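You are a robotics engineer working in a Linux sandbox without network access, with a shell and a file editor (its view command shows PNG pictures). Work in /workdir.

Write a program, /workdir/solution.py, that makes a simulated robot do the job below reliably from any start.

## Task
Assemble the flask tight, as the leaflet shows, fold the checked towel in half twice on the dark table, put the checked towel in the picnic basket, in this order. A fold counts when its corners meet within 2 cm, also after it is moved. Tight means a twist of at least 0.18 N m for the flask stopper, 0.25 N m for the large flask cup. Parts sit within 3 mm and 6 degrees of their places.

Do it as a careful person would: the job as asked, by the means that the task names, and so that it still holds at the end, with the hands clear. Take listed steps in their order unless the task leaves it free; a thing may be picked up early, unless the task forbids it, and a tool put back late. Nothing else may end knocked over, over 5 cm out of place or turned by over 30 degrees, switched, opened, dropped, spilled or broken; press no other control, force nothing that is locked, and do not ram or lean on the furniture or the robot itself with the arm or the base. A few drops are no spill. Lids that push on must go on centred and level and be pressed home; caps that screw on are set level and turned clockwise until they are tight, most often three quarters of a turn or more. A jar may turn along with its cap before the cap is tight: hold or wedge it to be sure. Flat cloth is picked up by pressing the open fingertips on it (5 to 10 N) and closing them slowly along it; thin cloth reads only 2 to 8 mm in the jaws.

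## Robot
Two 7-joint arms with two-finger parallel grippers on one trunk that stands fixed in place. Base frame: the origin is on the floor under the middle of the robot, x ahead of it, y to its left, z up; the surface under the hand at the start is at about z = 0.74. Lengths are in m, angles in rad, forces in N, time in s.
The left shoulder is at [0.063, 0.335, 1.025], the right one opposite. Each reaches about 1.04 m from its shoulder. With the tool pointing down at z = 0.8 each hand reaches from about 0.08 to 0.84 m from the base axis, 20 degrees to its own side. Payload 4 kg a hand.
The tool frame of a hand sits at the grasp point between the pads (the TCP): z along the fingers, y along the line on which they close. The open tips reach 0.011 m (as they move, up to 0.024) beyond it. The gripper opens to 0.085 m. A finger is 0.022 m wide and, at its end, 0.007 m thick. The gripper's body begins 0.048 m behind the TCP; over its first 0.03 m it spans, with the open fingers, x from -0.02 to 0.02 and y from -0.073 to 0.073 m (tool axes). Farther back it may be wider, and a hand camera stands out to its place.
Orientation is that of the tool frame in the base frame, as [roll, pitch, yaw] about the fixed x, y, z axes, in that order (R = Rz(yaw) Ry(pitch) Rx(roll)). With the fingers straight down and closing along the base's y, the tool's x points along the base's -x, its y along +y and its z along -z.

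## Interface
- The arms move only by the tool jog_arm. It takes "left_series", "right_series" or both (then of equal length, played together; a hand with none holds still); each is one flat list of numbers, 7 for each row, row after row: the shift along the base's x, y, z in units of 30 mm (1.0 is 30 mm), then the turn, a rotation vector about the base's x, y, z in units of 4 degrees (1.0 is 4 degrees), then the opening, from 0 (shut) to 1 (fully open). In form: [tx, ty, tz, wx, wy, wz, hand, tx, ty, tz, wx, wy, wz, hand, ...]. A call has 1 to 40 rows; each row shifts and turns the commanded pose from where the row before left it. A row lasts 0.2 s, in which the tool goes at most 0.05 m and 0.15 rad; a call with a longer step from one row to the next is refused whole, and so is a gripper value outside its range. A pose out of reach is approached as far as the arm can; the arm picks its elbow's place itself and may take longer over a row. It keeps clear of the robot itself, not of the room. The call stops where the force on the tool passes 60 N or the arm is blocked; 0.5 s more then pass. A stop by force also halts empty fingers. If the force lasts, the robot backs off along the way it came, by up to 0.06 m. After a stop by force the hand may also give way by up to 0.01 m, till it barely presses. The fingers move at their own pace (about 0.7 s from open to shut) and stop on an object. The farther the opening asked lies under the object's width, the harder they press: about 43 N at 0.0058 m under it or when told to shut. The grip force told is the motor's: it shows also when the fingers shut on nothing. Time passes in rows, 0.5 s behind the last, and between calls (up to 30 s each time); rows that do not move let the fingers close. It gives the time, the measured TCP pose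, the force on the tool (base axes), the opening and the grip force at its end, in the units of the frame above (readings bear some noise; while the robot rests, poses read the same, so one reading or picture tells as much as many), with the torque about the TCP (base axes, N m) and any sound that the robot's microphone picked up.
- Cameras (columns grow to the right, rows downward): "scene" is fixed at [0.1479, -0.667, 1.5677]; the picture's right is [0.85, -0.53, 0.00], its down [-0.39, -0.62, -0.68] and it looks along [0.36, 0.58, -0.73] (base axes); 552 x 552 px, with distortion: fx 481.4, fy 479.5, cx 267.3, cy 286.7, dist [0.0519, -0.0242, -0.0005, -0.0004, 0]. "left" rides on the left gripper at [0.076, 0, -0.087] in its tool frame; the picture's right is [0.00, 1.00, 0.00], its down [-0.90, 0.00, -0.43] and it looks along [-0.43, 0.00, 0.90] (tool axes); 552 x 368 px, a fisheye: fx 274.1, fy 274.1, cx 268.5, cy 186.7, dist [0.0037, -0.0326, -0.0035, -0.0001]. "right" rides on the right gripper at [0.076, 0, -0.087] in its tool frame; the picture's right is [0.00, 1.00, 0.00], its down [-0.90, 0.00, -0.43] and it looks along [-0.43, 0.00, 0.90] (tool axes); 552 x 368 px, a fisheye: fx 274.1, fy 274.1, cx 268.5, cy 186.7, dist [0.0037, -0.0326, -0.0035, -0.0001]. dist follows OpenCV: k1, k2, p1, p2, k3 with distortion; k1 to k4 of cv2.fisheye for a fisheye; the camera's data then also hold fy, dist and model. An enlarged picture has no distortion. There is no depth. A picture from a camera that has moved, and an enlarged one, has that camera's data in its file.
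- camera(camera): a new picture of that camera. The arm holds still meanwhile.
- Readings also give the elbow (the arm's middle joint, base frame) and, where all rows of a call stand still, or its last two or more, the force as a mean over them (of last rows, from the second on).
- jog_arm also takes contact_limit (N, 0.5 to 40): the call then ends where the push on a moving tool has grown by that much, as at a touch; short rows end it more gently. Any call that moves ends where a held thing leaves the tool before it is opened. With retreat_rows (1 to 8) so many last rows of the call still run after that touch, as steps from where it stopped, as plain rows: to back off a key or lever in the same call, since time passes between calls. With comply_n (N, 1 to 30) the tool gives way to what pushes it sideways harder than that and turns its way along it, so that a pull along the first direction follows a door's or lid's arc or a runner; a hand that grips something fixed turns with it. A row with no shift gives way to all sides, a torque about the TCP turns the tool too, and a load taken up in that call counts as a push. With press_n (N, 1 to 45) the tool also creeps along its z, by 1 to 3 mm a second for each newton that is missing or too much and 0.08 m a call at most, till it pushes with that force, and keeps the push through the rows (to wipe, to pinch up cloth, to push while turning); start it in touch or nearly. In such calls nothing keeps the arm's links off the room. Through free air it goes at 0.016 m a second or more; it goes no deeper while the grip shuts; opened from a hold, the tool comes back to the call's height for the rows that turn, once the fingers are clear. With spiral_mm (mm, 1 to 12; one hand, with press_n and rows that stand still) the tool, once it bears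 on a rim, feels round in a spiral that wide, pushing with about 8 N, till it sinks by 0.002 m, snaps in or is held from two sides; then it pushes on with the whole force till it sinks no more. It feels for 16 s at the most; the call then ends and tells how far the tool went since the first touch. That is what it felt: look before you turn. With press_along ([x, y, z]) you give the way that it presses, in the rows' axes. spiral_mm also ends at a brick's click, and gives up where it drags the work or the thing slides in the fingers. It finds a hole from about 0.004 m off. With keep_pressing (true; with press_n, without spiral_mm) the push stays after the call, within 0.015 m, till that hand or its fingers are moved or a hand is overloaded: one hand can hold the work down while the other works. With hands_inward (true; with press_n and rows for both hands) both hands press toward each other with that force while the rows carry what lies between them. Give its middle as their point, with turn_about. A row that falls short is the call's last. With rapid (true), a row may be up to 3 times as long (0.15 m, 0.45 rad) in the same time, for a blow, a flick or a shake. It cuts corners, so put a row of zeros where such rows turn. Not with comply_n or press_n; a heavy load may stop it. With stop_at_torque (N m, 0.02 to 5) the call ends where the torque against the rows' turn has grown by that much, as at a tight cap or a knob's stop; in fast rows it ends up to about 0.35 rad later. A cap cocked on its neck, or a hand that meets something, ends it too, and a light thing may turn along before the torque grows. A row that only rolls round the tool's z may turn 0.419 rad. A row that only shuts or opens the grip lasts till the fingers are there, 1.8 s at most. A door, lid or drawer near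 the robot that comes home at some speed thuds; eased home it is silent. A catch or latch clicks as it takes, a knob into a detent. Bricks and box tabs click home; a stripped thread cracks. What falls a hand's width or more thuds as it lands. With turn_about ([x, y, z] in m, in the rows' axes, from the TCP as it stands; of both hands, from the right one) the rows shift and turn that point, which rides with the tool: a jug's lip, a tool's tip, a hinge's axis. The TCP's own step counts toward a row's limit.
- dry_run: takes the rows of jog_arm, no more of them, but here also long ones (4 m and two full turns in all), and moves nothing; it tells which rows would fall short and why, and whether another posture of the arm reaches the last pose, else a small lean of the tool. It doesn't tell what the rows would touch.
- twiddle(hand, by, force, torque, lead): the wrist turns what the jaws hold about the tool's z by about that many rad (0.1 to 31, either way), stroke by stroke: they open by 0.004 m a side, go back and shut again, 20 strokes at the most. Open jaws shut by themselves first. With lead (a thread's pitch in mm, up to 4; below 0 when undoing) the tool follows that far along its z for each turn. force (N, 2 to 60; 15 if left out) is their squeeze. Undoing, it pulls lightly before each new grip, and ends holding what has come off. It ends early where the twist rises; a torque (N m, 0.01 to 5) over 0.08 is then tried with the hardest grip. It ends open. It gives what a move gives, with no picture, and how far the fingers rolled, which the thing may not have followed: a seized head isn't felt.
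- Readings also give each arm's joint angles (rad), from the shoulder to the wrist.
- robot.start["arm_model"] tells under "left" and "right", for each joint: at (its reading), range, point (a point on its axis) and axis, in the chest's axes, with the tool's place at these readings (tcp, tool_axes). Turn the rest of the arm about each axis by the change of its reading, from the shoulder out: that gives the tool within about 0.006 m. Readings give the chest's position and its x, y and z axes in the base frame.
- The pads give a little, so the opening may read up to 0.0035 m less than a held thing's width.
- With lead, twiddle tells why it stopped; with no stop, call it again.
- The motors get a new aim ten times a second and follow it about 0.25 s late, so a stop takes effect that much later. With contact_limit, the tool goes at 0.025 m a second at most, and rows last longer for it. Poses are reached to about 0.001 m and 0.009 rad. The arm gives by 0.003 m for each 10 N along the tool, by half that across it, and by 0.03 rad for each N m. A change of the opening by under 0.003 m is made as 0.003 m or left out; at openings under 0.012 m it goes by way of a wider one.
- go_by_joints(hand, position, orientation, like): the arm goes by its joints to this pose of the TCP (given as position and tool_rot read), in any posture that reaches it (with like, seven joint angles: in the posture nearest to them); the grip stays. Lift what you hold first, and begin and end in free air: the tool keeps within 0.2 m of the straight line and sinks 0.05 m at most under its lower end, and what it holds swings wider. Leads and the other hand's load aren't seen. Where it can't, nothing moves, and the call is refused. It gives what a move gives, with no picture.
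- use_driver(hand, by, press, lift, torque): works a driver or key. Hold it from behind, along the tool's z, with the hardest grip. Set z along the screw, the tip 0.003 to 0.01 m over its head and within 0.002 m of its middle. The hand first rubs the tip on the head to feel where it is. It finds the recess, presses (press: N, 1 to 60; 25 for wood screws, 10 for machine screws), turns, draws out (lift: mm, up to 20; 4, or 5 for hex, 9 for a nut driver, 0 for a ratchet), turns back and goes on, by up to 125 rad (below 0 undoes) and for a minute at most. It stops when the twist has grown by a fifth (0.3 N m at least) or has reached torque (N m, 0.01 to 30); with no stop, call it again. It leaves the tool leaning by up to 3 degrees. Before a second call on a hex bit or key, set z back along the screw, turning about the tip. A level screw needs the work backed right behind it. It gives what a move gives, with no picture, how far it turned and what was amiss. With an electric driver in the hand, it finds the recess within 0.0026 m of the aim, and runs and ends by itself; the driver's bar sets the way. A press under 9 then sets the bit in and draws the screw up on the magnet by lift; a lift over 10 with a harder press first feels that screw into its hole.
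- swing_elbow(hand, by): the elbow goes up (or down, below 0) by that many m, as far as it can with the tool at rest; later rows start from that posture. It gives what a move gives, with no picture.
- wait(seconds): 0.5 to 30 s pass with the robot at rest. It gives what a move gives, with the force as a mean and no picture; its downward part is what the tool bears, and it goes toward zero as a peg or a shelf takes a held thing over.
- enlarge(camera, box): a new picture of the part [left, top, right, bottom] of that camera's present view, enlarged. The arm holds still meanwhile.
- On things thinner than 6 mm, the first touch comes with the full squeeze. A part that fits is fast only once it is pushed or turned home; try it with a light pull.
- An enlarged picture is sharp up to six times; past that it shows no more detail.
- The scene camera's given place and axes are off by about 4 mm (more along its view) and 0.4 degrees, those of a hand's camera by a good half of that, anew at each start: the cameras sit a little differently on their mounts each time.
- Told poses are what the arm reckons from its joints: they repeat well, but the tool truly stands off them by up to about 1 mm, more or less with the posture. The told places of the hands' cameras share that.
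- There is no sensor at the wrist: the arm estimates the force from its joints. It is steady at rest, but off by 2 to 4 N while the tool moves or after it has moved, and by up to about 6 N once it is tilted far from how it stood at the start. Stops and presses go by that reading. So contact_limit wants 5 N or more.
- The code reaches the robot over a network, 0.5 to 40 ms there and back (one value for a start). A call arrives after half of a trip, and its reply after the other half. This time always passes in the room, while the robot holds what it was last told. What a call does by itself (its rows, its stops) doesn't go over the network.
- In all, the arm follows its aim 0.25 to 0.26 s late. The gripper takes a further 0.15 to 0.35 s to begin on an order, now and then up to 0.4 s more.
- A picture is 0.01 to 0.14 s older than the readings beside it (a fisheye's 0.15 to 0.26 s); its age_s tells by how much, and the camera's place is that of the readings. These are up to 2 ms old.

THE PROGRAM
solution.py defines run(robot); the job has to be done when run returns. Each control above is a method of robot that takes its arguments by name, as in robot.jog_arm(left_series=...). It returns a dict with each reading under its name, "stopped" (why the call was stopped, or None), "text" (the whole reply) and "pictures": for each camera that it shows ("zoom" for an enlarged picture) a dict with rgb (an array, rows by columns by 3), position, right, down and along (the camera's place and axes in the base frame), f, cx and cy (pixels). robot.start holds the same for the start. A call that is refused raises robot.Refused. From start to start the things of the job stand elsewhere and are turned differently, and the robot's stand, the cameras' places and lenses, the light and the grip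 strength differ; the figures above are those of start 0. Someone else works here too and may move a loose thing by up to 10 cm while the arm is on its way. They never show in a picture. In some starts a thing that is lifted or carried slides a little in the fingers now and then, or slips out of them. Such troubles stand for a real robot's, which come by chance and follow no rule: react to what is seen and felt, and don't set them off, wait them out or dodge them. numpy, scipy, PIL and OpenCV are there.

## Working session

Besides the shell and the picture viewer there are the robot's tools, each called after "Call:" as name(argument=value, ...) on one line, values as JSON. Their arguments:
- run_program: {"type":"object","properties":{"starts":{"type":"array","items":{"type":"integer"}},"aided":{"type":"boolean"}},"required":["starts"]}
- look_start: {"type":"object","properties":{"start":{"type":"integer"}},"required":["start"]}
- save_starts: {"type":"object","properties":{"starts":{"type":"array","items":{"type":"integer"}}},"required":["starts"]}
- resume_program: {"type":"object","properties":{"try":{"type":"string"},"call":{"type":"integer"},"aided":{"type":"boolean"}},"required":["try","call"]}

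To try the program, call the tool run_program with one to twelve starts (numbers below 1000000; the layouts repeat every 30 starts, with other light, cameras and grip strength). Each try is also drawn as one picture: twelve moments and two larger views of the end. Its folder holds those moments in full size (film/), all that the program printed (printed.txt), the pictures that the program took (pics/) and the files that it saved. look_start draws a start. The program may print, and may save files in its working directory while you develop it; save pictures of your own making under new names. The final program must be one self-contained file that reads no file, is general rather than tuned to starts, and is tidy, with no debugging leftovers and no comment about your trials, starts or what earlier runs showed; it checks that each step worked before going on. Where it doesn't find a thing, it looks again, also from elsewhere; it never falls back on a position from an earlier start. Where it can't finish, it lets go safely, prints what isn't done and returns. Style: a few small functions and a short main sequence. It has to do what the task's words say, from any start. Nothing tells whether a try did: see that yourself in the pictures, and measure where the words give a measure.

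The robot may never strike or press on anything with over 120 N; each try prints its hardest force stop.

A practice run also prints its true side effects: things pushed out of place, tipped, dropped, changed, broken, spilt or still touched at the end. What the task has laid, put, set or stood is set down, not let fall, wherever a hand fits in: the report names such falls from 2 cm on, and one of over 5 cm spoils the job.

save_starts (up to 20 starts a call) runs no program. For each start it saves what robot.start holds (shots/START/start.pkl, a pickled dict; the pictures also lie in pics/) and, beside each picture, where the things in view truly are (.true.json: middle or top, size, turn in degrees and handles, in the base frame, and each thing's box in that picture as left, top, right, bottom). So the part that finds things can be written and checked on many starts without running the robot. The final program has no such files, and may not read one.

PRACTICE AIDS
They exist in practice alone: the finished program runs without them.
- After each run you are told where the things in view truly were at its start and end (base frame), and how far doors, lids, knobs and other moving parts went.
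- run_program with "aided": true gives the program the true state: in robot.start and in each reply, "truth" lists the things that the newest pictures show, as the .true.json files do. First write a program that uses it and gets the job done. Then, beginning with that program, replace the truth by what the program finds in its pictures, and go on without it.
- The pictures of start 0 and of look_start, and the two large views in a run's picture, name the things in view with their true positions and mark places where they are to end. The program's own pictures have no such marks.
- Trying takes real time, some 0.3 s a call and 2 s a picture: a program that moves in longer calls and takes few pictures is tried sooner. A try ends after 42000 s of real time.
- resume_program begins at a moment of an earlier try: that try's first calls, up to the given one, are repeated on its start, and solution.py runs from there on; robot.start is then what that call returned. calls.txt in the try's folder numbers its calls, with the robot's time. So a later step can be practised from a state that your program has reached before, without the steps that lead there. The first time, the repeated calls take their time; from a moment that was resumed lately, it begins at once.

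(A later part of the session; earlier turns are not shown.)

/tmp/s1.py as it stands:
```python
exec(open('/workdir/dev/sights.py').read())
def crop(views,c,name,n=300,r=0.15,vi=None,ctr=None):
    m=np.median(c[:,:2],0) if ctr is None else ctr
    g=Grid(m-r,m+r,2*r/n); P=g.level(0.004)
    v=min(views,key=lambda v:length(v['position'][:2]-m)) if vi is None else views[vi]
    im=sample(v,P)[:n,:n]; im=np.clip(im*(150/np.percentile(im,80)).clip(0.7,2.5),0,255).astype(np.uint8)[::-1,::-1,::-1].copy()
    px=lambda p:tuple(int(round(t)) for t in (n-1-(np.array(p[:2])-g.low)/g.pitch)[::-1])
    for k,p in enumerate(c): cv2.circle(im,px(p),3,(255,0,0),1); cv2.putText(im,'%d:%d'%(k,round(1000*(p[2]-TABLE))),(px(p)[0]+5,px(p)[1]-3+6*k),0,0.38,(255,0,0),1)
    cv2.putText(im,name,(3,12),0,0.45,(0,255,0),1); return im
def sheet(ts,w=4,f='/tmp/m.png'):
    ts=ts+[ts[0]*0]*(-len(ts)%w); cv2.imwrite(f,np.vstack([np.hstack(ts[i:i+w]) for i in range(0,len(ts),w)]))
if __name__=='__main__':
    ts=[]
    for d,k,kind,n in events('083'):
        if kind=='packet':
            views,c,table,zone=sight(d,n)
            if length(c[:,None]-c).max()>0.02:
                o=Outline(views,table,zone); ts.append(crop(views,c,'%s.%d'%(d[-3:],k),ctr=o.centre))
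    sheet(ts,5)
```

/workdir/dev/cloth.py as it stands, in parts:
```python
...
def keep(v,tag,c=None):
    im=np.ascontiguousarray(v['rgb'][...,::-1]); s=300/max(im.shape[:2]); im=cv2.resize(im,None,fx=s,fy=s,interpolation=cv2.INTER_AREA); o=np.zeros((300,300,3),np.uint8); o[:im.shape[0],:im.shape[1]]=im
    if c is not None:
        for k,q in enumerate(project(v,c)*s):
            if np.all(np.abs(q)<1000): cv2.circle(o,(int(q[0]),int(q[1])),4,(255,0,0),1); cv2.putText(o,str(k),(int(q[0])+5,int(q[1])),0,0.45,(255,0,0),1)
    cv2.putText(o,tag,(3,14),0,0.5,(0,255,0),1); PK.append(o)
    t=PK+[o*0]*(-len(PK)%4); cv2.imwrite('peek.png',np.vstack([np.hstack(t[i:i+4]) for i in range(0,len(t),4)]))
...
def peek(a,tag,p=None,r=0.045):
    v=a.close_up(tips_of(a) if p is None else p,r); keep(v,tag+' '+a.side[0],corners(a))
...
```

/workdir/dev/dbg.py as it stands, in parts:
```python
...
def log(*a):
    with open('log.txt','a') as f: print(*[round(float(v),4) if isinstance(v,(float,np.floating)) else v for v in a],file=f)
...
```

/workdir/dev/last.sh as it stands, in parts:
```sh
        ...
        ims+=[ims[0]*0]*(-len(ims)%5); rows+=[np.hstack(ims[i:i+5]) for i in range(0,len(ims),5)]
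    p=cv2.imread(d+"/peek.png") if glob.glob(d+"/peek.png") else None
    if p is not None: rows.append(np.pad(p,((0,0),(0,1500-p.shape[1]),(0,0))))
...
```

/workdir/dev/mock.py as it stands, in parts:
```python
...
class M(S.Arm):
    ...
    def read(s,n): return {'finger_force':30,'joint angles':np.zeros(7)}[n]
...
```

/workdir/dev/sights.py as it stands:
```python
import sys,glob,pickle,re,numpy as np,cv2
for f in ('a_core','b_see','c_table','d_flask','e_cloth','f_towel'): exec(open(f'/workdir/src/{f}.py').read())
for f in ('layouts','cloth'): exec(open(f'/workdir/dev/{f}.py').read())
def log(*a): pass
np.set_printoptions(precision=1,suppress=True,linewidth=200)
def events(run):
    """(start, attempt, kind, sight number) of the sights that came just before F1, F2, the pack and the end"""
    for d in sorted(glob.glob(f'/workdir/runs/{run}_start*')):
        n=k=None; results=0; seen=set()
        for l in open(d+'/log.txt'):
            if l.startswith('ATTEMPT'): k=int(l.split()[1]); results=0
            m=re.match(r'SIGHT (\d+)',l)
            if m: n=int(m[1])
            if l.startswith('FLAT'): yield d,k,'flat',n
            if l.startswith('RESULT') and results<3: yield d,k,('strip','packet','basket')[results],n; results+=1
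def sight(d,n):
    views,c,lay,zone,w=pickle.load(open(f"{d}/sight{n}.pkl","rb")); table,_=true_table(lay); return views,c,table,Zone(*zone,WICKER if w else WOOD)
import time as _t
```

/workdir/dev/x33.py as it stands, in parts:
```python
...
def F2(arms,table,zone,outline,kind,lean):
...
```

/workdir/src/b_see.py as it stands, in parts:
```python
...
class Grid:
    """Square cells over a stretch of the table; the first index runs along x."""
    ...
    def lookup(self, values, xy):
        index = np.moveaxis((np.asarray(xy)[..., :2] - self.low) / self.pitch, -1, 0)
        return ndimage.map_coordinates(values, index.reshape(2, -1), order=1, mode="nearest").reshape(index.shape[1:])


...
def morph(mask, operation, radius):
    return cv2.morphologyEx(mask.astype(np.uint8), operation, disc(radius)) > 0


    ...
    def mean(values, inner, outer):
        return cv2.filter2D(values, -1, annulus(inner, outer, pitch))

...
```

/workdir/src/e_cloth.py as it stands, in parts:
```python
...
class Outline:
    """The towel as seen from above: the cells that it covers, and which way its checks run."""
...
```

View /tmp/m.png

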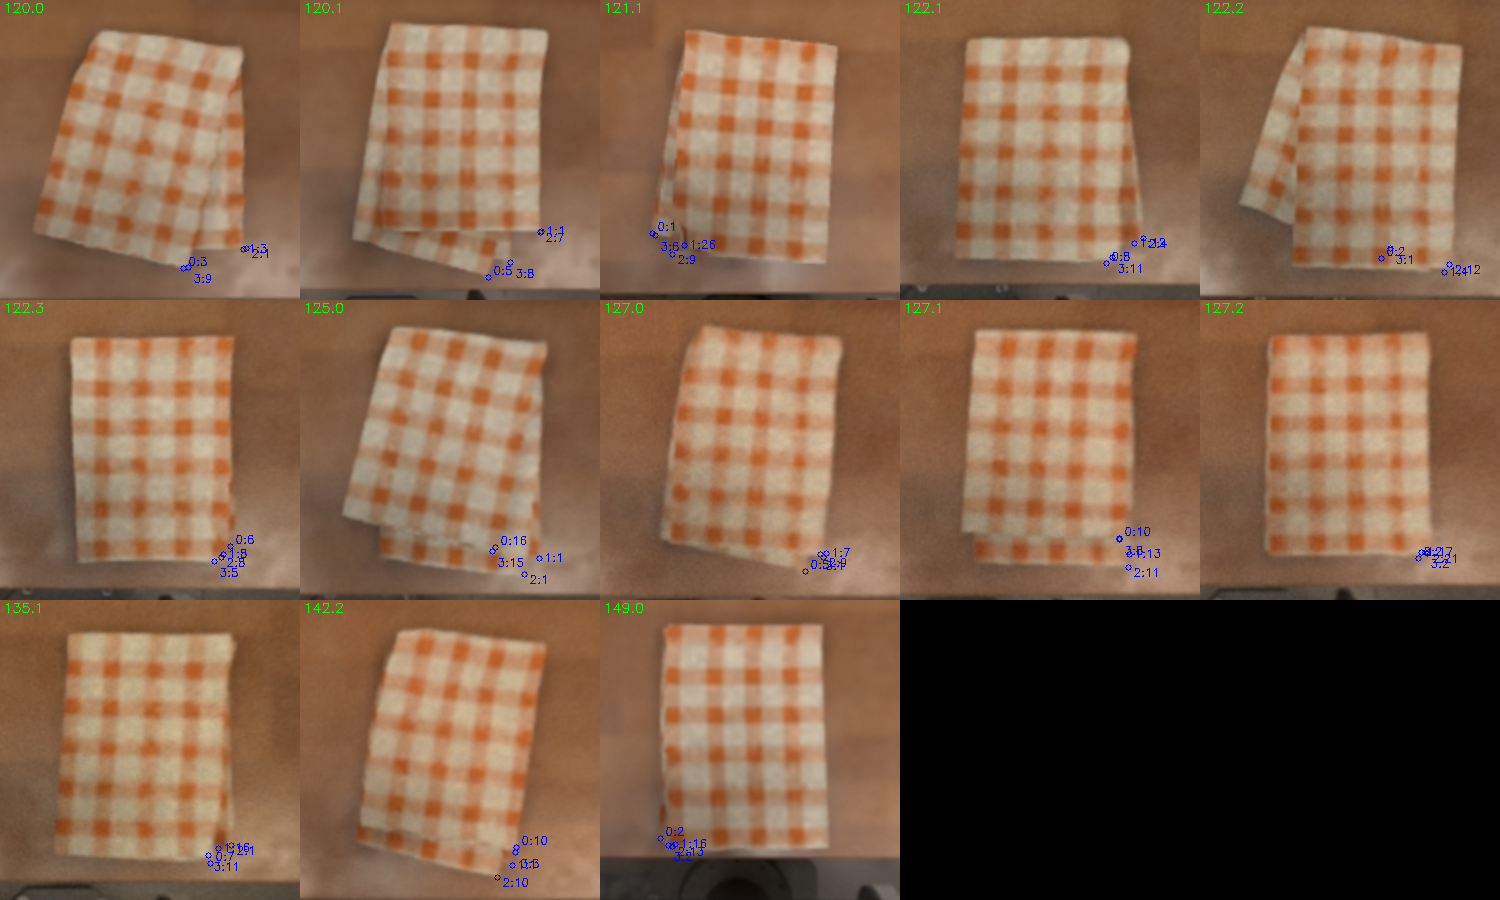

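```bash
cd /workdir; cat > /tmp/z4.py <<'E'
import glob,re,json,sys,numpy as np
run=sys.argv[1]
for d in sorted(glob.glob('runs/%s_start*'%run)):
    row=None; on=False
    for l in open(d+'/log.txt'):
        if l.startswith('ATTEMPT'): w=l.split(); name='%s.%s k%s'%(d[14:],w[1],w[3])
        m=re.match(r'\s*(STRIP|RESULT|d:clamped|turned|F2 laid) t ([\d.]+) .*? (\[\[.*\]\])',l)
        if m:
            c=np.array(json.loads(m[3]))
            if m[1]=='STRIP':
                on=True; c0=c; i=np.argsort(-c[:,1]); L=i[:2]; R=i[2:]; row=name+' x%d y%d'%(c[:,0].mean(),c[:,1].mean())
            elif on and m[1]=='d:clamped':
                dl=(c-c0)[L].mean(0); dr=(c-c0)[R].mean(0); row+=' | L %3d %3d R %3d %3d'%(dl[0],dl[1],dr[0],dr[1])
            elif on and m[1]=='turned':
                row+=' | dz %3d'%(c[L,2].mean()-c[R,2].mean())
            elif on and m[1]=='F2 laid':
                dd=c[L].mean(0)-c[R].mean(0); row+=' | laid %3d %3d'%(dd[0],dd[1])
            elif on and m[1]=='RESULT':
                dd=c[L].mean(0)-c[R].mean(0); row+=' | end %3d %3d'%(dd[0],dd[1]); on=False; print(row)
        if on:
            m=re.match(r'\s+F2 aim off (\S+)',l)
            if m: row+=' aim %4s'%m[1]
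            m=re.match(r'\s+lifted (\d+) . (\S+)/',l)
            if m: row+=' b%s:%s'%(m[1],m[2])
            m=re.match(r'\s+clamped l (\S+)/\S+ r (\S+)/',l)
            if m: row+=' c %s %s'%(m[1],m[2])
            if '!!' in l: row+=' !!'
E
python3 /tmp/z4.py 083; python3 /tmp/z4.py 080; cat dev/x33.py | head -60
```

```text
120.0 k0 x429 y-1 aim -3.7 b46:1.9 b51:3.1 c 3.1 3.6 | L  63 -56 R  46  49 | dz -25 | laid -19  59 | end -19  59
120.1 k1 x428 y0 aim -5.1 b46:2.9 b51:3.6 c 3.6 3.1 | L  45 -60 R  58  35 | dz  49 | laid  38 -41 | end  38 -41
120.2 k0 x428 y0 aim -3.9 b46:1.9 b51:3.1 c 3.1 3.6 | L  51 -42 R  49  56 | dz  -1 | laid  -1  -4 | end  -1  -4
121.0 k0 x420 y-98 aim  0.7 b46:3.2 c 3.2 3.2 | L  32 -44 R  21  44 | dz   2 | laid   6   2 | end   5   3
121.1 k1 x421 y-99 aim  0.4 b46:3.2 c 3.2 3.2 | L  21 -42 R  32  46 | dz  14 | laid  15  24 | end  15  24
122.0 k1 x419 y0 aim -0.3 b46:3.6 c 3.6 4.4 | L  31 -30 R  23  29 | dz   2 | laid  -1   4 | end  -1   4
122.1 k0 x418 y-1 aim -0.1 b46:3.6 c 3.6 4.0 | L  31 -30 R  22  33 | dz -24 | laid -19  29 | end -19  29
122.2 k1 x419 y-1 aim -1.4 b46:1.6 b51:2.3 b57:3.2 c 3.2 3.6 | L  38 -34 R 104  60 | dz   1 | laid -15 -60 | end -15 -61
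122.3 k0 x424 y-6 aim -1.4 b46:4.0 c 4.0 3.6 | L  27 -26 R  16  32 | dz  -1 | laid  -1   0 | end  -2   0
125.0 k0 x420 y30 aim -2.0 b46:2.1 b51:3.3 c 3.3 3.3 | L  74 -59 R  39  31 | dz  20 | laid  18  38 | end  17  38
125.1 k1 x418 y28 aim -1.9 b46:4.5 c 4.5 3.6 | L  22 -38 R  26  43 | dz   3 | laid  -2   1 | end  -1   1
126.0 k1 x417 y-1 aim -0.5 b46:3.9 c 3.9 3.9 | L  26 -30 R  30  30 | dz   0 | laid  -2   1 | end  -3   1
126.1 k0 x419 y-3 aim -3.2 b46:3.9 c 3.9 3.9 | L  29 -28 R  21  37 | dz  -2 | laid  -4   6 | end  -4   6
127.0 k1 x429 y17 aim  1.2 b46:2.0 b51:3.2 c 3.2 3.6 | L  42 -48 R  60  43 | dz  11 | laid   9 -12 | end   7 -12
127.1 k0 x430 y15 aim -2.5 b46:2.0 b51:3.6 c 3.6 3.6 | L  49 -59 R  40  33 | dz  25 | laid  22   9 | end  22   9
127.2 k1 x431 y13 aim -3.4 b46:3.6 c 3.6 4.1 | L  26 -34 R  31  30 | dz   8 | laid   2  -2 | end   2  -2
129.0 k0 x419 y-2 aim -1.0 b46:4.0 c 4.0 4.4 | L  29 -29 R  29  33 | dz   0 | laid  -3   3 | end  -3   3
129.1 k1 x417 y1 aim  0.9 b46:5.2 c 5.2 4.4 | L  25 -30 R  27  32 | dz  -1 | laid  -5   3 | end  -5   3
129.2 k0 x419 y2 aim  0.9 b46:4.4 c 4.4 4.4 | L  28 -32 R  27  28 | dz  -2 | laid  -4   2 | end  -4   2
129.3 k1 x418 y-1 aim -0.7 b46:4.8 c 3.6 4.0 | L  18 -38 R  29  31 | dz   1 | laid  -1  -3 | end  -1  -4
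131.0 k1 x421 y-4 aim -4.3 b46:2.5 b51:4.0 c 4.0 4.5 | L  46 -47 R  55  51 | dz   4 | laid  -1  -6 | end  -1  -6
131.1 k0 x418 y-1 aim -2.4 b46:3.5 c 3.5 4.0 | L  24 -33 R  24  37 | dz   1 | laid  -2   4 | end  -2   4
132.0 k0 x421 y3 aim -0.5 b46:3.7 c 3.7 4.0 | L  21 -41 R  22  45 | dz  -1 | laid  -3   3 | end  -3   3
132.1 k1 x421 y6 aim -1.1 b46:3.7 c 3.7 3.7 | L  18 -42 R  25  44 | dz   0 | laid  -2   3 | end  -2   2
135.0 k1 x423 y-2 aim -0.4 b46:5.0 c 5.0 4.0 | L  32 -29 R  31  27 | dz   1 | laid  -4   2 | end  -4   2
135.1 k0 x426 y-4 aim -0.9 b46:3.6 c 3.6 3.6 | L  28 -28 R  23  29 | dz  -5 | laid -12  15 | end -12  15
135.2 k1 x425 y1 aim -1.4 b46:5.0 c 5.0 4.3 | L  23 -29 R  27  31 | dz  -2 | laid  -5   7 | end  -5   7
142.0 k1 x479 y-1 aim -1.0 b46:4.0 c 3.2 3.6 | L  38 -21 R  32  18 | dz  -1 | laid  -1  -1 | end  -1  -1
142.1 k0 x481 y-2 aim -1.6 b46:3.6 c 3.6 4.0 | L  24 -30 R  24  29 | dz   0 | laid  -1  -2 | end  -2  -2
142.2 k1 x479 y1 aim -0.9 b46:2.0 b51:3.6 c 3.6 3.2 | L  45 -61 R  60  40 | dz  28 | laid  22 -10 | end  21 -11
149.0 k0 x357 y-69 aim  0.6 b46:5.3 c 4.0 5.3 | L  28 -28 R  33  30 | dz   1 | laid   3   9 | end   3   9
100.0 k0 x419 y139 aim -2.3 b46:4.9 c 4.9 3.5 | L  16 -44 R  23  43 | dz   2 | laid  -1  -1 | end  -1  -1
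103.1 k0 x428 y106 aim  0.7 b46:3.2 c 3.2 4.9 | L  26 -31 R  35  28 | dz   5 | laid   0  -8 | end   0  -8
103.2 k1 x432 y106 aim -0.1 b46:2.0 b51:4.0 c 4.0 3.6 | L  61 -53 R  51  41 | dz   4 | laid   5   5 | end   5   6
109.0 k1 x380 y-4 aim -4.5 b46:5.6 c 5.6 3.2 | L  18 -45 R  10  42 | dz  -2 | laid  -1   2 | end  -1   2
111.0 k1 x418 y-178 aim -1.0 b46:5.5 c 3.7 5.5 | L  16 -41 R  22  31 | dz   5 | laid  12   9 | end  13   9
111.1 k2 x419 y-181 aim -3.7 b46:5.5 c 3.7 5.5 | L  12 -45 R  15  42 | dz   4 | laid   6   3 | end   7   3
114.0 k3 x422 y-7 aim -6.1 b46:3.7 c 3.7 4.1 | L  22 -32 R  23  26 | dz   8 | laid   3   1 | end   3   1
117.0 k2 x430 y2 aim  2.5 b46:4.1 c 0.0 2.7 | L  11 -22 R   9  24 b50:4.1 b50:3.2 b50:2.7 b50:3.2 b50:2.7 b50:1.5 b50:2.4 b50:2.4 b50:3.6 b41:2.4 | end -53 428
94.1 k1 x417 y1 aim  2.3 b46:3.5 c 3.5 3.5 | L  30 -29 R  28  32 | dz  -2 | laid  -4  -4 | end  -4  -3
94.2 k2 x424 y7 aim  5.6 b46:5.8 c 5.8 3.8 | L  24 -40 R  17  20 | dz  24 | laid  17   8 | end  17   8
CAP=5000
_see=see_towel
def see_towel(arms,table,zone):
    if V.get('spreading') and _t.time()-T0>CAP: raise Failure('time')
    return _see(arms,table,zone)
def shot(arm,table,xy,tag):
    try: v=look_closely(arm,table,xy)
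    except Mishap as m: return log('   no shot',tag,m)
    pickle.dump((v,corners(arm),xy,V['layout']),open('shot_%d_%s.pkl'%(V['k'],tag),'wb'))
def medium(arm,table,xy,tag,r=0.15):
    att=np.array([0,0.25,0]); travel(arm,table,draw_in(arm,lens_over(at(xy,0),att,0.36),att),att,pause=3)
    v=arm.close_up(at(xy,0.005),r); pickle.dump((v,corners(arm),xy,V['layout']),open('shot_%d_%s.pkl'%(V['k'],tag),'wb'))
def shots(arms,table,o,tag):
    for e in (1,-1):
        for a in arms: shot(a,table,o.corner(e,-a.winding)[0],'%s_%s%s'%(tag,'nf'[e>0],a.side[0]))
def packet_shots(arms,table,K,centre,u,tag):
    L,R=arms; v=heading(bearing(u)+np.pi/2); u=u*np.sign(u@(centre-K)); v=v*np.sign(v@(centre-K))
    medium(R,table,K+0.108*u+0.078*v,tag+'_m')
    for n,p in (('u',K+0.213*u),('v',K+0.155*v),('k',K)): shot(R,table,p,tag+'_'+n)
def F1(arms,table,zone,outline,lean):
    poses={}; c=scene(arms[0],'FLAT'); near=c[np.argsort(c[:,0])[:2],:2]; near=near[np.argsort(-near[:,1])]
    for arm,side,n in zip(arms,(outline.left,-outline.left),near):
        middle=outline.edge(outline.centre+0.17*side,-outline.ahead)+SHORT/2*outline.ahead; log('   F1 aim',arm.side,round(1000*((middle-n)@outline.ahead-SHORT/2),1))
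        poses[arm]=stance(arm,table,at(outline.edge(middle,side)-0.014*side,0),bearing(-side))
    approach(poses); pinch(poses,0.041); carrier=Carrier(arms,table)
    carrier.carry([(carrier.middle,SHORT/2+0.01,carrier.axis)])
    carrier.lay(zone.y,SHORT/2,np.clip(0.56,table.front+0.2,zone.far-0.07),0.012,lean); log('   F1 tilts',[a.attitude for a in arms])
    release(arms)
def F2(arms,table,zone,outline,kind,lean):
    def on_ridge(arm,rise,slope,short=0.0,back=0.0):
        along,depth,pitch=holds[arm]; attitude=np.array([yaw,pitch+slope,0])
        crest=at(hems-back*ahead,rise)+along*np.append(np.cos(slope)*ahead,np.sin(slope))
        return crest+(depth-short-tip_reach(0))*tool_axes(attitude)[:,2],attitude
    far,near=arms if zone.y>-0.03 else arms[::-1]
    middle=np.mean([outline.edge(outline.centre+0.04*outline.ahead,end) for end in (outline.left,-outline.left)],0)
    c=scene(arms[0],'STRIP'); off=(c[:,:2].mean(0)-middle)@outline.left; log('   F2 aim off',round(1000*off,1),'far',far.side); middle=middle+off*outline.left
    fold=outline.edge(middle,outline.ahead)-0.017*outline.ahead-far.winding*0.001*outline.left
    hems=outline.edge(middle,-outline.ahead); ahead,yaw=(fold-hems)/length(fold-hems),bearing(fold-hems)
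    holds={far:(length(fold-hems),0.02,-0.37),near:(0.04,0.015 if kind>1 else 0.018,0.15)}
    S=0.75 if kind<2 else 0.55
    poses={far:stance(far,table,at(fold,0),yaw,-0.22),near:on_ridge(near,0,0.55,0.07,0.03)}
    approach(poses); pinch({far:poses[far]},0.046,0.003); rel(arms,'d:pinched')
    follow({far:[on_ridge(far,0.002,slope) for slope in (0.3,0.42,0.55)]},step=0.015); squeeze(far); rel(arms,'d:s55')
    near.width=0.06
    if kind==0:
        follow({far:[on_ridge(far,0.002,S)],near:[on_ridge(near,0.002,S,0.07,0.02)]},step=0.015); rel(arms,'d:s75')
    if kind==2:
        follow({far:[on_ridge(far,0.002,0.8)],near:[on_ridge(near,0.002,0.75,0.07,0.04)]},step=0.015,pause=1); rel(arms,'d:s80')
        follow({far:[on_ridge(far,0.002,S)],near:[on_ridge(near,0.002,S,0.07,0.03)]},step=0.015); rel(arms,'d:back')
    if kind==3:
        follow({far:[on_ridge(far,0.03,0.5)],near:[on_ridge(near,0.01,0.55,0.07,0.03)]},step=0.015,pause=1); rel(arms,'d:up')
        peek_scene(near,'up',at(hems+0.06*ahead,0.04),0.13)
        follow({far:[on_ridge(far,0.006,S)]},step=0.015); rel(arms,'d:back')
    first=0.55 if kind==1 else S
    follow({near:[on_ridge(near,0.002,first,short) for short in (0.055,0)]},step=0.02,pause=1)
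    if kind==1:
        near.grip(0.03); rel(arms,'d:guided'); follow({a:[on_ridge(a,0.004,S)] for a in arms},step=0.01,pause=1); rel(arms,'d:s75')
    peek(near,'astride %d.%d'%(V['k'],kind),r=0.07); peek_scene(near,'astride',at(hems+0.06*ahead,0.04),0.13)
    near.grip(0); squeeze(near); st(arms,'clamped'); rel(arms,'d:clamped')
    if near.opening>0.007:
```

```bash
cd /workdir; cat > /tmp/p1.py <<'E'
import cv2,numpy as np,re,glob
rows=[]
for d in sorted(glob.glob('runs/083_start*')):
    # replay the order of keep() calls
    im=cv2.imread(d+'/peek.png'); 
    if im is None: continue
    tiles=[im[r:r+300,c:c+300] for r in range(0,im.shape[0],300) for c in range(0,1200,300)]
    n=0;k=0
    for l in open(d+'/log.txt'):
        if l.startswith('ATTEMPT'): k=int(l.split()[1])
        if re.match(r'\s+clamped l',l): n+=1
        if re.match(r'\s+flap',l): n+=1
        m=re.match(r'\s+clamped r (\S+)/',l)
        if m:
            t=np.hstack(tiles[n:n+2]).copy(); n+=2; cv2.putText(t,'%s.%d cl %s'%(d[-3:],k,m[1]),(100,14),0,0.5,(255,255,0),1); rows.append(t)
print(len(rows))
cv2.imwrite('/tmp/m.png',np.vstack([np.hstack(rows[i:i+3]) for i in range(0,12,3)]))
E
python3 /tmp/p1.py
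```

```text
12
```

View /tmp/m.png

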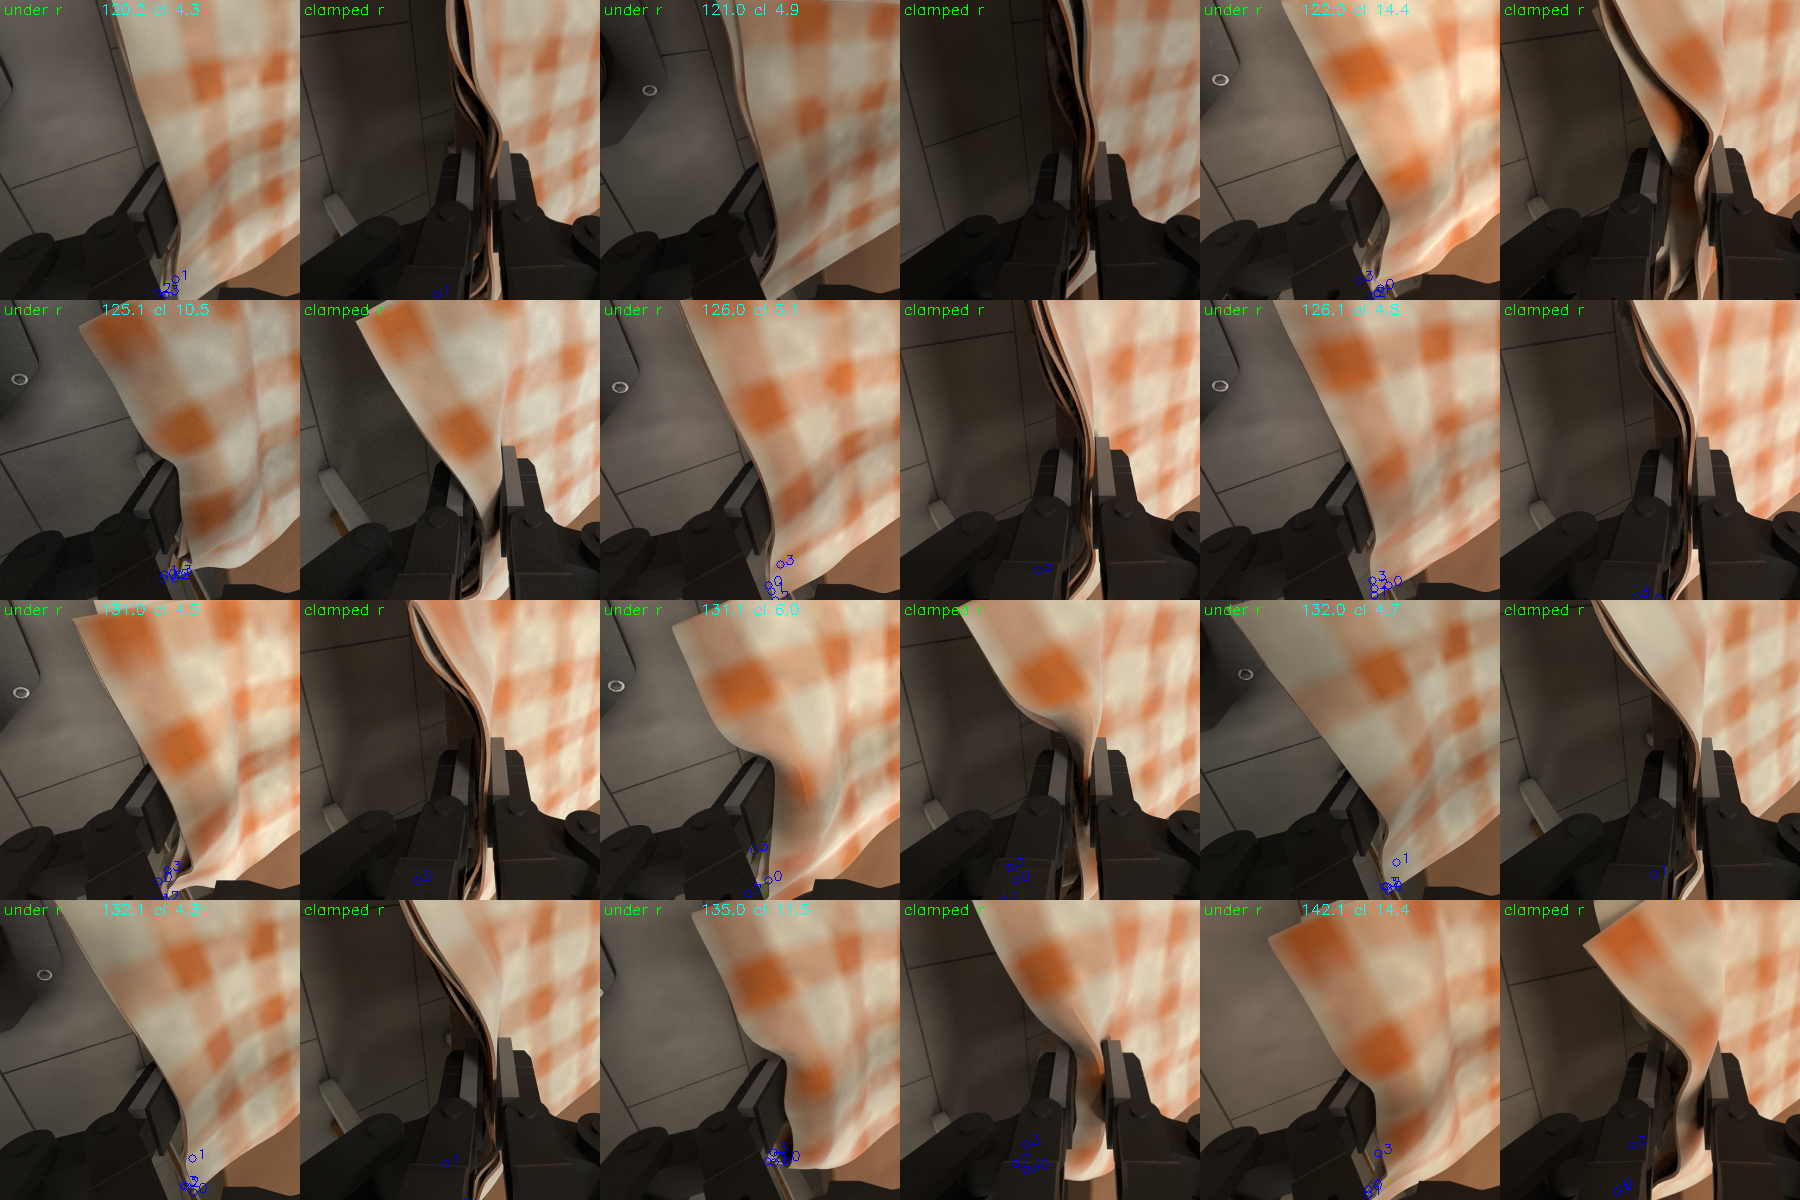

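```bash
cd /workdir; cat > /tmp/s2.py <<'E'
exec(open('/tmp/s1.py').read().split("if __name__")[0])
ts=[]
for d,k,kind,n in events('083'):
    if kind=='basket':
        views,c,table,zone=sight(d,n); o=Outline(views,table,zone)
        im=crop(views,c,'%s.%d %s'%(d[-3:],k,np.round(1000*o.size)),n=400,r=0.18,ctr=o.centre,vi=-1)
        g=Grid(o.centre-0.18,o.centre+0.18,0.36/400); m=(o.grid.lookup(o.depth,g.xy)>0)[:400,:400][::-1,::-1]
        im[m&~morph(m,cv2.MORPH_ERODE,1)]=(0,255,0); ts.append(im)
sheet(ts,4)
E
python3 /tmp/s2.py
```

```text
(no output)
```

View /tmp/m.png

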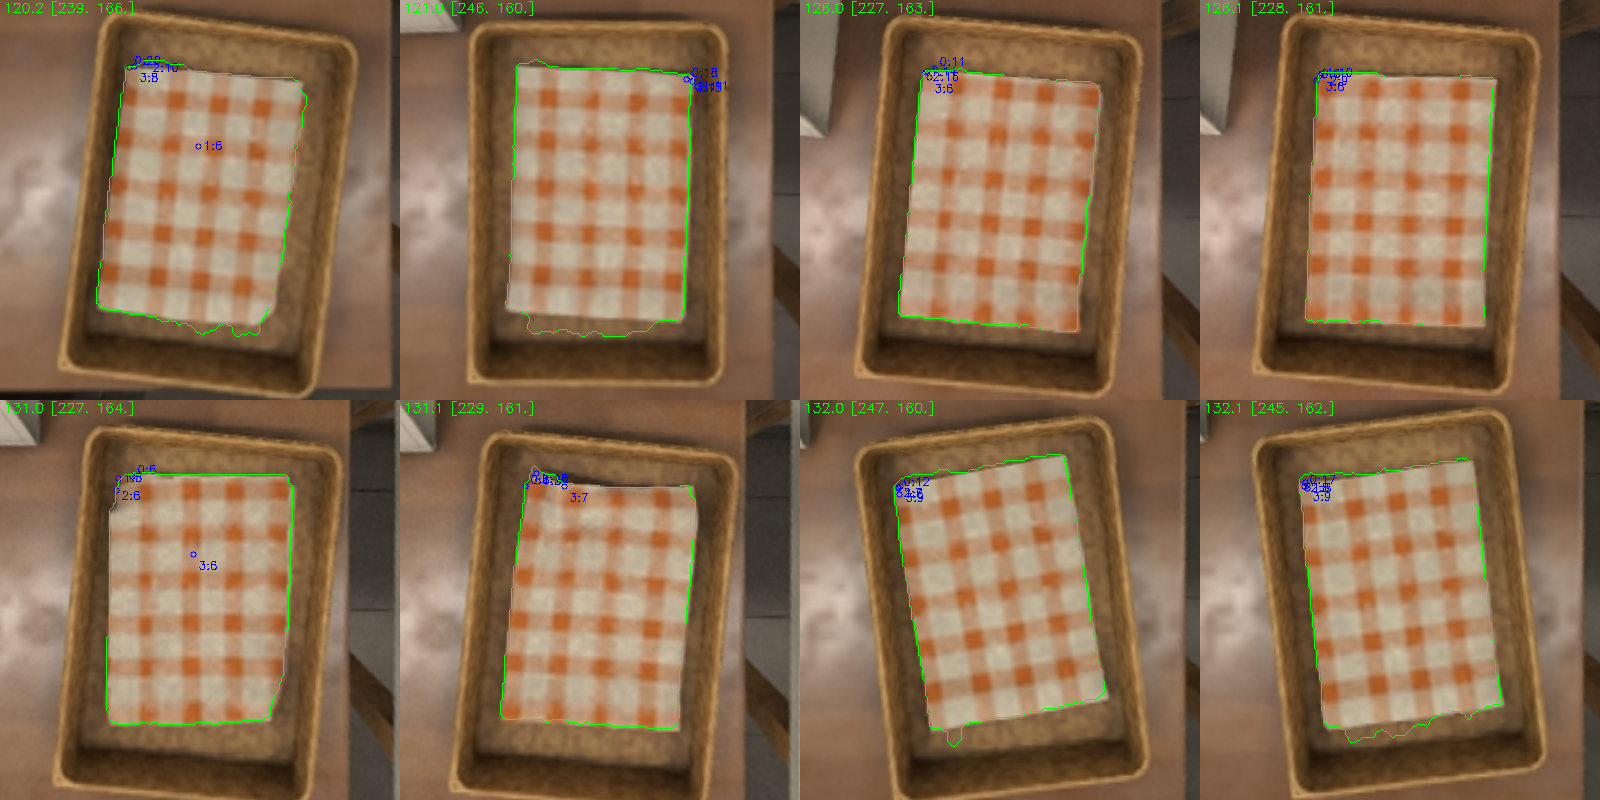

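```bash
cd /workdir; cat > /tmp/z5.py <<'E'
import glob,re,json,sys,numpy as np,collections
out=collections.defaultdict(list)
for d in sorted(glob.glob('runs/0[5-8]*_start*')):
    try: L=open(d+'/log.txt').read().split('\n')
    except: continue
    for i,l in enumerate(L):
        if 'F2 aim' in l:
            s=''; a=re.search(r'-?\d+\.\d',l.split('aim')[1])
            for j in range(i+1,min(i+30,len(L))):
                m=re.match(r'\s+lifted (\d+)((?: . \S+/\d+)+)',L[j])
                if m and 'c' not in s: s+=' b%s:%s'%(m[1],','.join(x.split('/')[0] for x in m[2].split()[1::2]))
                if 'clamped' in L[j] and 'c' not in s: s+=' c'
                m=re.match(r'\s+max gap xy (\d+)',L[j])
                if m: s+=' xy'+m[1]; break
            out[d[5:8]].append('%s[%s]%s'%(d[14:],a[0] if a else '',s))
for k,v in out.items():
    if k!='083': print(k,' | '.join(v)[:1500])
E
python3 /tmp/z5.py; ls dev | tr '\n' ' '
```

```text
080 100[-2.3] b46:4.9 c xy7 | 103[0.7] b46:3.2 c xy12 | 103[-0.1] b46:2.0 b51:4.0 c xy20 | 109[-4.5] b46:5.6 c xy17 | 111[-1.0] b46:5.5 c xy27 | 111[-3.7] b46:5.5 c xy24 | 114[-6.1] b46:3.7 c xy7 | 117[2.5] b46:4.1 c | 94[2.3] b46:3.5 c xy10 | 94[5.6] b46:5.8 c xy30
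astride.py att.py big.py brief.py cam.py cand.py choose.py cloth.py common.py dbg.py dscan.py flow.py k.py last.sh lay2.py layers.py layouts.py lib0.py lv.py met.py mock.py mont.py names.py old_c_055.py old_cloth.py old_d_055.py old_e_054.py old_e_058.py old_e_069.py old_e_074.py old_e_080.py old_e_towel.py old_e_unpinch.py old_f_054.py old_f_058.py old_f_069.py old_f_074.py old_f_080.py old_f_centre2.py old_f_clamp.py old_f_flip.py old_f_flip2.py old_f_foldback.py old_f_ridge.py old_f_tablead.py old_g_074.py old_g_080.py post1.py pre1.py re_outline.py rect.py seq.py sheet.py shots.py sights.py signed.py solution_078.py sub.py sv.py t1.py t10.py t11.py t2.py t3.py t4.py t5.py t6.py t7.py t8.py t9.py tab.py tables.py var.py x1.py x10.py x11.py x12.py x13.py x14.py x15.py x16.py x17.py x18.py x19.py x2.py x20.py x21.py x22.py x23.py x24.py x25.py x26.py x27.py x28.py x29.py x3.py x30.py x31.py x32.py x33.py x34.py x35.py x4.py x5.py x6.py x7.py x8.py x9.py 
```

```bash
cd /workdir; cat src/a_core.py
```

```text
"""Assemble the tea flask, fold the checked towel twice and lay it in the picnic basket."""
import itertools
from collections import namedtuple
from contextlib import suppress

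import cv2
import numpy as np
from scipy import ndimage, optimize
from scipy.spatial.transform import Rotation

TABLE = 0.74                                # height of the table top
STAND = 0.16                                # how far the robot's own stand reaches ahead
JAWS = 0.085                                # widest opening
LENS = np.array([0.076, 0.0, -0.087])       # hand camera in the tool frame
PALM = 0.047                                # from the TCP back to the gripper's body
UPPER, FORE = 0.421, 0.314                  # lengths of upper arm and forearm
UP = np.array([0.0, 0.0, 1.0])
FLIP = np.diag([1.0, -1.0, -1.0])


class Failure(Exception):
    """A step could not be done."""


class Mishap(Failure):
    """A step went wrong, but is worth another try."""


# ---------------------------------------------------------------- geometry

def at(xy, height):
    """The point that lies so high above the table."""
    return np.array([xy[0], xy[1], TABLE + height])


def heading(angle):
    return np.array([np.cos(angle), np.sin(angle)])


def bearing(vector):
    return np.arctan2(vector[1], vector[0])


def wrap(angle):
    return (angle + np.pi) % (2 * np.pi) - np.pi


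def length(vector):
    return np.linalg.norm(vector, axis=-1)


def unit(vector):
    return vector / length(vector)


def tool_axes(attitude):
    """Tool frame for (yaw, pitch, roll). At zero it points down with its camera on the +x side;
    pitch swings the fingertips toward the camera's side, roll swings them to the left of it."""
    yaw, pitch, roll = attitude
    return Rotation.from_euler("ZYX", [yaw, -pitch, roll]).as_matrix() @ FLIP


def tip_reach(width):
    """How far the fingertips stand beyond the TCP at this opening."""
    return np.sqrt(0.0575 ** 2 - (width / 2 - 0.0052) ** 2) - 0.0333


# ---------------------------------------------------------------- arms

class Arm:
    """One arm with its gripper and camera; both arms share one dict of readings."""

    def __init__(self, robot, side, readings):
        self.robot, self.side, self.readings = robot, side, readings
        self.winding = -1 if side == "left" else 1
        self.shoulder = np.array([0.06, -0.33 * self.winding, 1.025])
        self.width = min(self.opening, JAWS)
        self.lens_error = np.zeros(3)
        self.load = self.wood = None
        self.lens = self.picture()
        self.lens_axes = {name: self.axes.T @ self.lens[name] for name in ("right", "down", "along")}
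        self.resync()

    def read(self, name):
        return np.array(self.readings[f"{self.side}_{name}"])

    @property
    def position(self):
        return self.read("position")

    @property
    def axes(self):
        return Rotation.from_euler("xyz", self.read("tool_rot")).as_matrix()

    @property
    def opening(self):
        return float(self.read("opening"))

    @property
    def clock(self):
        return self.readings["clock"]

    def call(self, control, **arguments):
        try:
            reply = getattr(self.robot, control)(**arguments)
        except self.robot.Refused as refusal:
            log("REFUSED", control, str(refusal)[:200])
            raise Mishap(f"{control} was refused: {refusal}") from refusal
        self.readings.update(reply)
        return reply

    def resync(self):
        """Take the measured pose as the commanded one, with the yaw wound as the last joint is."""
        yaw, pitch, roll = Rotation.from_matrix(self.axes @ FLIP).as_euler("ZYX")
        wrist = self.position - 0.31 * self.axes[:, 2]
        wound = bearing(wrist - self.read("elbow")) + self.winding * self.read("joint angles")[6]
        self.aim = self.position
        self.attitude = np.array([wound + wrap(yaw - wound), -pitch, roll])

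    def posture(self, position, attitude, margin=0.0):
        """The joint angles for a pose with the elbow straight up, or None if it is too near or too far."""
        axes = tool_axes(attitude)
        span = position - 0.31 * axes[:, 2] - self.shoulder
        reach = length(span)
        if not 0.245 + margin < reach < 0.735 - margin:
            return None
        lean = np.arccos(span[2] / reach) - np.arccos((reach ** 2 + UPPER ** 2 - FORE ** 2) / (2 * UPPER * reach))
        bend = np.arccos((reach ** 2 - UPPER ** 2 - FORE ** 2) / (2 * UPPER * FORE))
        forearm = Rotation.from_euler("ZY", [bearing(span), lean + bend])
        roll, flex, spin = (forearm.inv() * Rotation.from_matrix(axes @ np.diag([-1, -1, 1]))).as_euler("ZYZ")
        if abs(roll) > np.pi / 2:
            roll, flex, spin = wrap(roll + np.pi), -flex, wrap(spin + np.pi)
        return np.array([bearing(span) * self.winding, lean, 0, bend, -roll * self.winding, flex, -spin * self.winding])

    def reaches(self, position, attitude, margin=0.015):
        """Whether the arm gets to this pose with some play left in its joints."""
        joints = self.posture(position, attitude, margin)
        return joints is not None and abs(joints[5]) < 1.95 and abs(attitude[0] - joints[0] * self.winding) < 2.7

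    def swing(self, position, attitude):
        """Go by the joints to a pose in free air, or just above it, ending with the elbow up; True if that worked."""
        for goal in (position + rise * UP for rise in (0, 0.02, 0.04) if self.reaches(position + rise * UP, attitude, 0)):
            try:
                reply = self.call("go_by_joints", hand=self.side, position=goal.tolist(), like=self.posture(goal, attitude).tolist(),
                                  orientation=Rotation.from_matrix(tool_axes(attitude)).as_euler("xyz").tolist())
            except Mishap:
                continue
            self.aim, self.attitude = goal, np.array(attitude)
            if reply["stopped"]:
                self.resync()
            return not reply["stopped"]
        return False

    def rows(self, poses, widths=None):
        """Rows of jog_arm that lead through these (position, attitude) poses."""
        rows, here, axes = [], self.aim, tool_axes(self.attitude)
        for (position, attitude), width in zip(poses, widths or [self.width] * len(poses)):
            turned = tool_axes(attitude)
            turn = Rotation.from_matrix(turned @ axes.T).as_rotvec(degrees=True)
            rows += [*(position - here) / 0.03, *turn / 4, width / JAWS]
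            here, axes = position, turned
        return [float(value) for value in rows]

    def line(self, position=None, attitude=None, step=0.04, count=None, start=None):
        """Evenly spaced poses from the present (or the given) pose to another."""
        here, held = start or (self.aim, self.attitude)
        position = here if position is None else np.asarray(position, float)
        attitude = held if attitude is None else np.asarray(attitude, float)
        count = count or int(max(length(position - here) / step, np.abs(attitude - held).sum() / 0.14)) + 1
        return [(here + (position - here) * k / count, held + (attitude - held) * k / count)
                for k in range(1, count + 1)]

    def go(self, position=None, attitude=None, step=0.04, pause=0, **options):
        poses = self.line(position, attitude, step)
        return play({self: poses + poses[-1:] * pause}, **options)

    def grip(self, width):
        self.width = float(np.clip(width, 0, JAWS))
        return self.go()

    def settle(self, position, attitude):
        """Go to a pose and trim away what the joints' friction leaves over."""
        self.go(position, attitude, pause=1)
        for _ in range(4):
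            miss = position - self.position
            lean = Rotation.from_matrix(tool_axes(attitude) @ self.axes.T).as_rotvec()
            if length(miss[:2]) < 0.0004 and length(lean[:2]) < 0.005:
                break
            row = [*0.7 * miss / 0.03, *0.5 * np.degrees(lean) / 4, self.width / JAWS]
            self.call("jog_arm", **{f"{self.side}_series": [float(value) for value in row]})

    def corrected(self, view):
        return dict(view, position=view["position"] - self.axes @ self.lens_error)

    def picture(self):
        return self.corrected(self.call("camera", camera=self.side)["pictures"][self.side])

    def close_up(self, centre, radius):
        """An enlarged picture of the level disc around this point."""
        camera = dict(self.lens, position=self.position + self.axes @ LENS,
                      **{name: self.axes @ axis for name, axis in self.lens_axes.items()})
        outline = project(camera, centre + radius * SPOKES)
        box = np.clip([outline.min(0), outline.max(0)], 0, camera["rgb"].shape[1::-1]).ravel()
        return self.corrected(self.call("enlarge", camera=self.side, box=[int(v) for v in box])["pictures"]["zoom"])


def play(paths, **options):
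    """Move one arm or both through their poses; True if all of them were reached."""
    count = max(map(len, paths.values()))
    paths = {arm: poses + poses[-1:] * (count - len(poses)) for arm, poses in paths.items()}
    for first in range(0, count, 40):
        part = {arm: poses[first:first + 40] for arm, poses in paths.items()}
        series = {f"{arm.side}_series": arm.rows(poses) for arm, poses in part.items()}
        reply = next(iter(paths)).call("jog_arm", **series, **options)
        arrived = not reply["stopped"] and "out of reach" not in reply["text"]
        for arm, poses in part.items():
            arm.aim, arm.attitude = poses[-1]
            if not arrived or "press_n" in options:
                arm.resync()
        if not arrived:
            return False
    return True


# ---------------------------------------------------------------- pictures

SPOKES = np.array([[*heading(angle), 0] for angle in np.linspace(0, 2 * np.pi, 72, endpoint=False)])


def project(camera, points):
    """Pixel (column, row) of base-frame points."""
    offset = np.asarray(points) - camera["position"]
    x, y, z = (offset @ camera[name] for name in ("right", "down", "along"))
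    if camera.get("model") == "fisheye":
        off_axis = np.hypot(x, y) + 1e-9
        angle = np.arctan2(off_axis, z)
        scale = angle * np.polyval([*camera["dist"][::-1], 1], angle ** 2) / off_axis
    else:
        scale = 1 / np.maximum(z, 1e-6)
    return np.stack([camera["cx"] + camera["f"] * x * scale,
                     camera["cy"] + camera.get("fy", camera["f"]) * y * scale], -1)


def sample(camera, points, image=None):
    """What the picture (or an image of the same view) shows at a 2-d array of points."""
    image = camera["rgb"] if image is None else image
    pixels = project(camera, points).astype(np.float32)
    return cv2.remap(image.astype(np.float32), pixels, None, cv2.INTER_LINEAR, borderMode=cv2.BORDER_REPLICATE)


def rim_contrast(camera, centre, radii):
    """For each radius, how strongly the colour changes across that circle, all the way round."""
    polar = np.sqrt(sample(camera, centre + SPOKES[:, None] * radii[:, None]))
    return length(np.gradient(cv2.GaussianBlur(polar, (7, 1), 1.3), axis=1).mean(0))


def fit_rims(camera, guess, rims, span=0.006):
    """Centre of the level concentric rims near the guess, and how clear they are."""
    def contrast(shift, pitch):
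        radii = np.arange(min(rims) - 0.0012, max(rims) + 0.0012, pitch)
        profile = rim_contrast(camera, guess + np.append(shift, 0) / 1000, radii)
        return sum(profile[np.abs(radii - rim) < 0.0007].max() for rim in rims)

    steps = np.arange(-span, span + 1e-6, 0.001) * 1000
    rough = max((np.array([x, y]) for x in steps for y in steps), key=lambda shift: contrast(shift, 0.0004))
    simplex = rough + [[0, 0], [0.5, 0], [0, 0.5]]
    best = optimize.minimize(lambda shift: -contrast(shift, 0.0001), rough, method="Nelder-Mead",
                             options={"initial_simplex": simplex, "xatol": 0.02, "fatol": 1e-3})
    return guess + np.append(best.x, 0) / 1000, -best.fun
```

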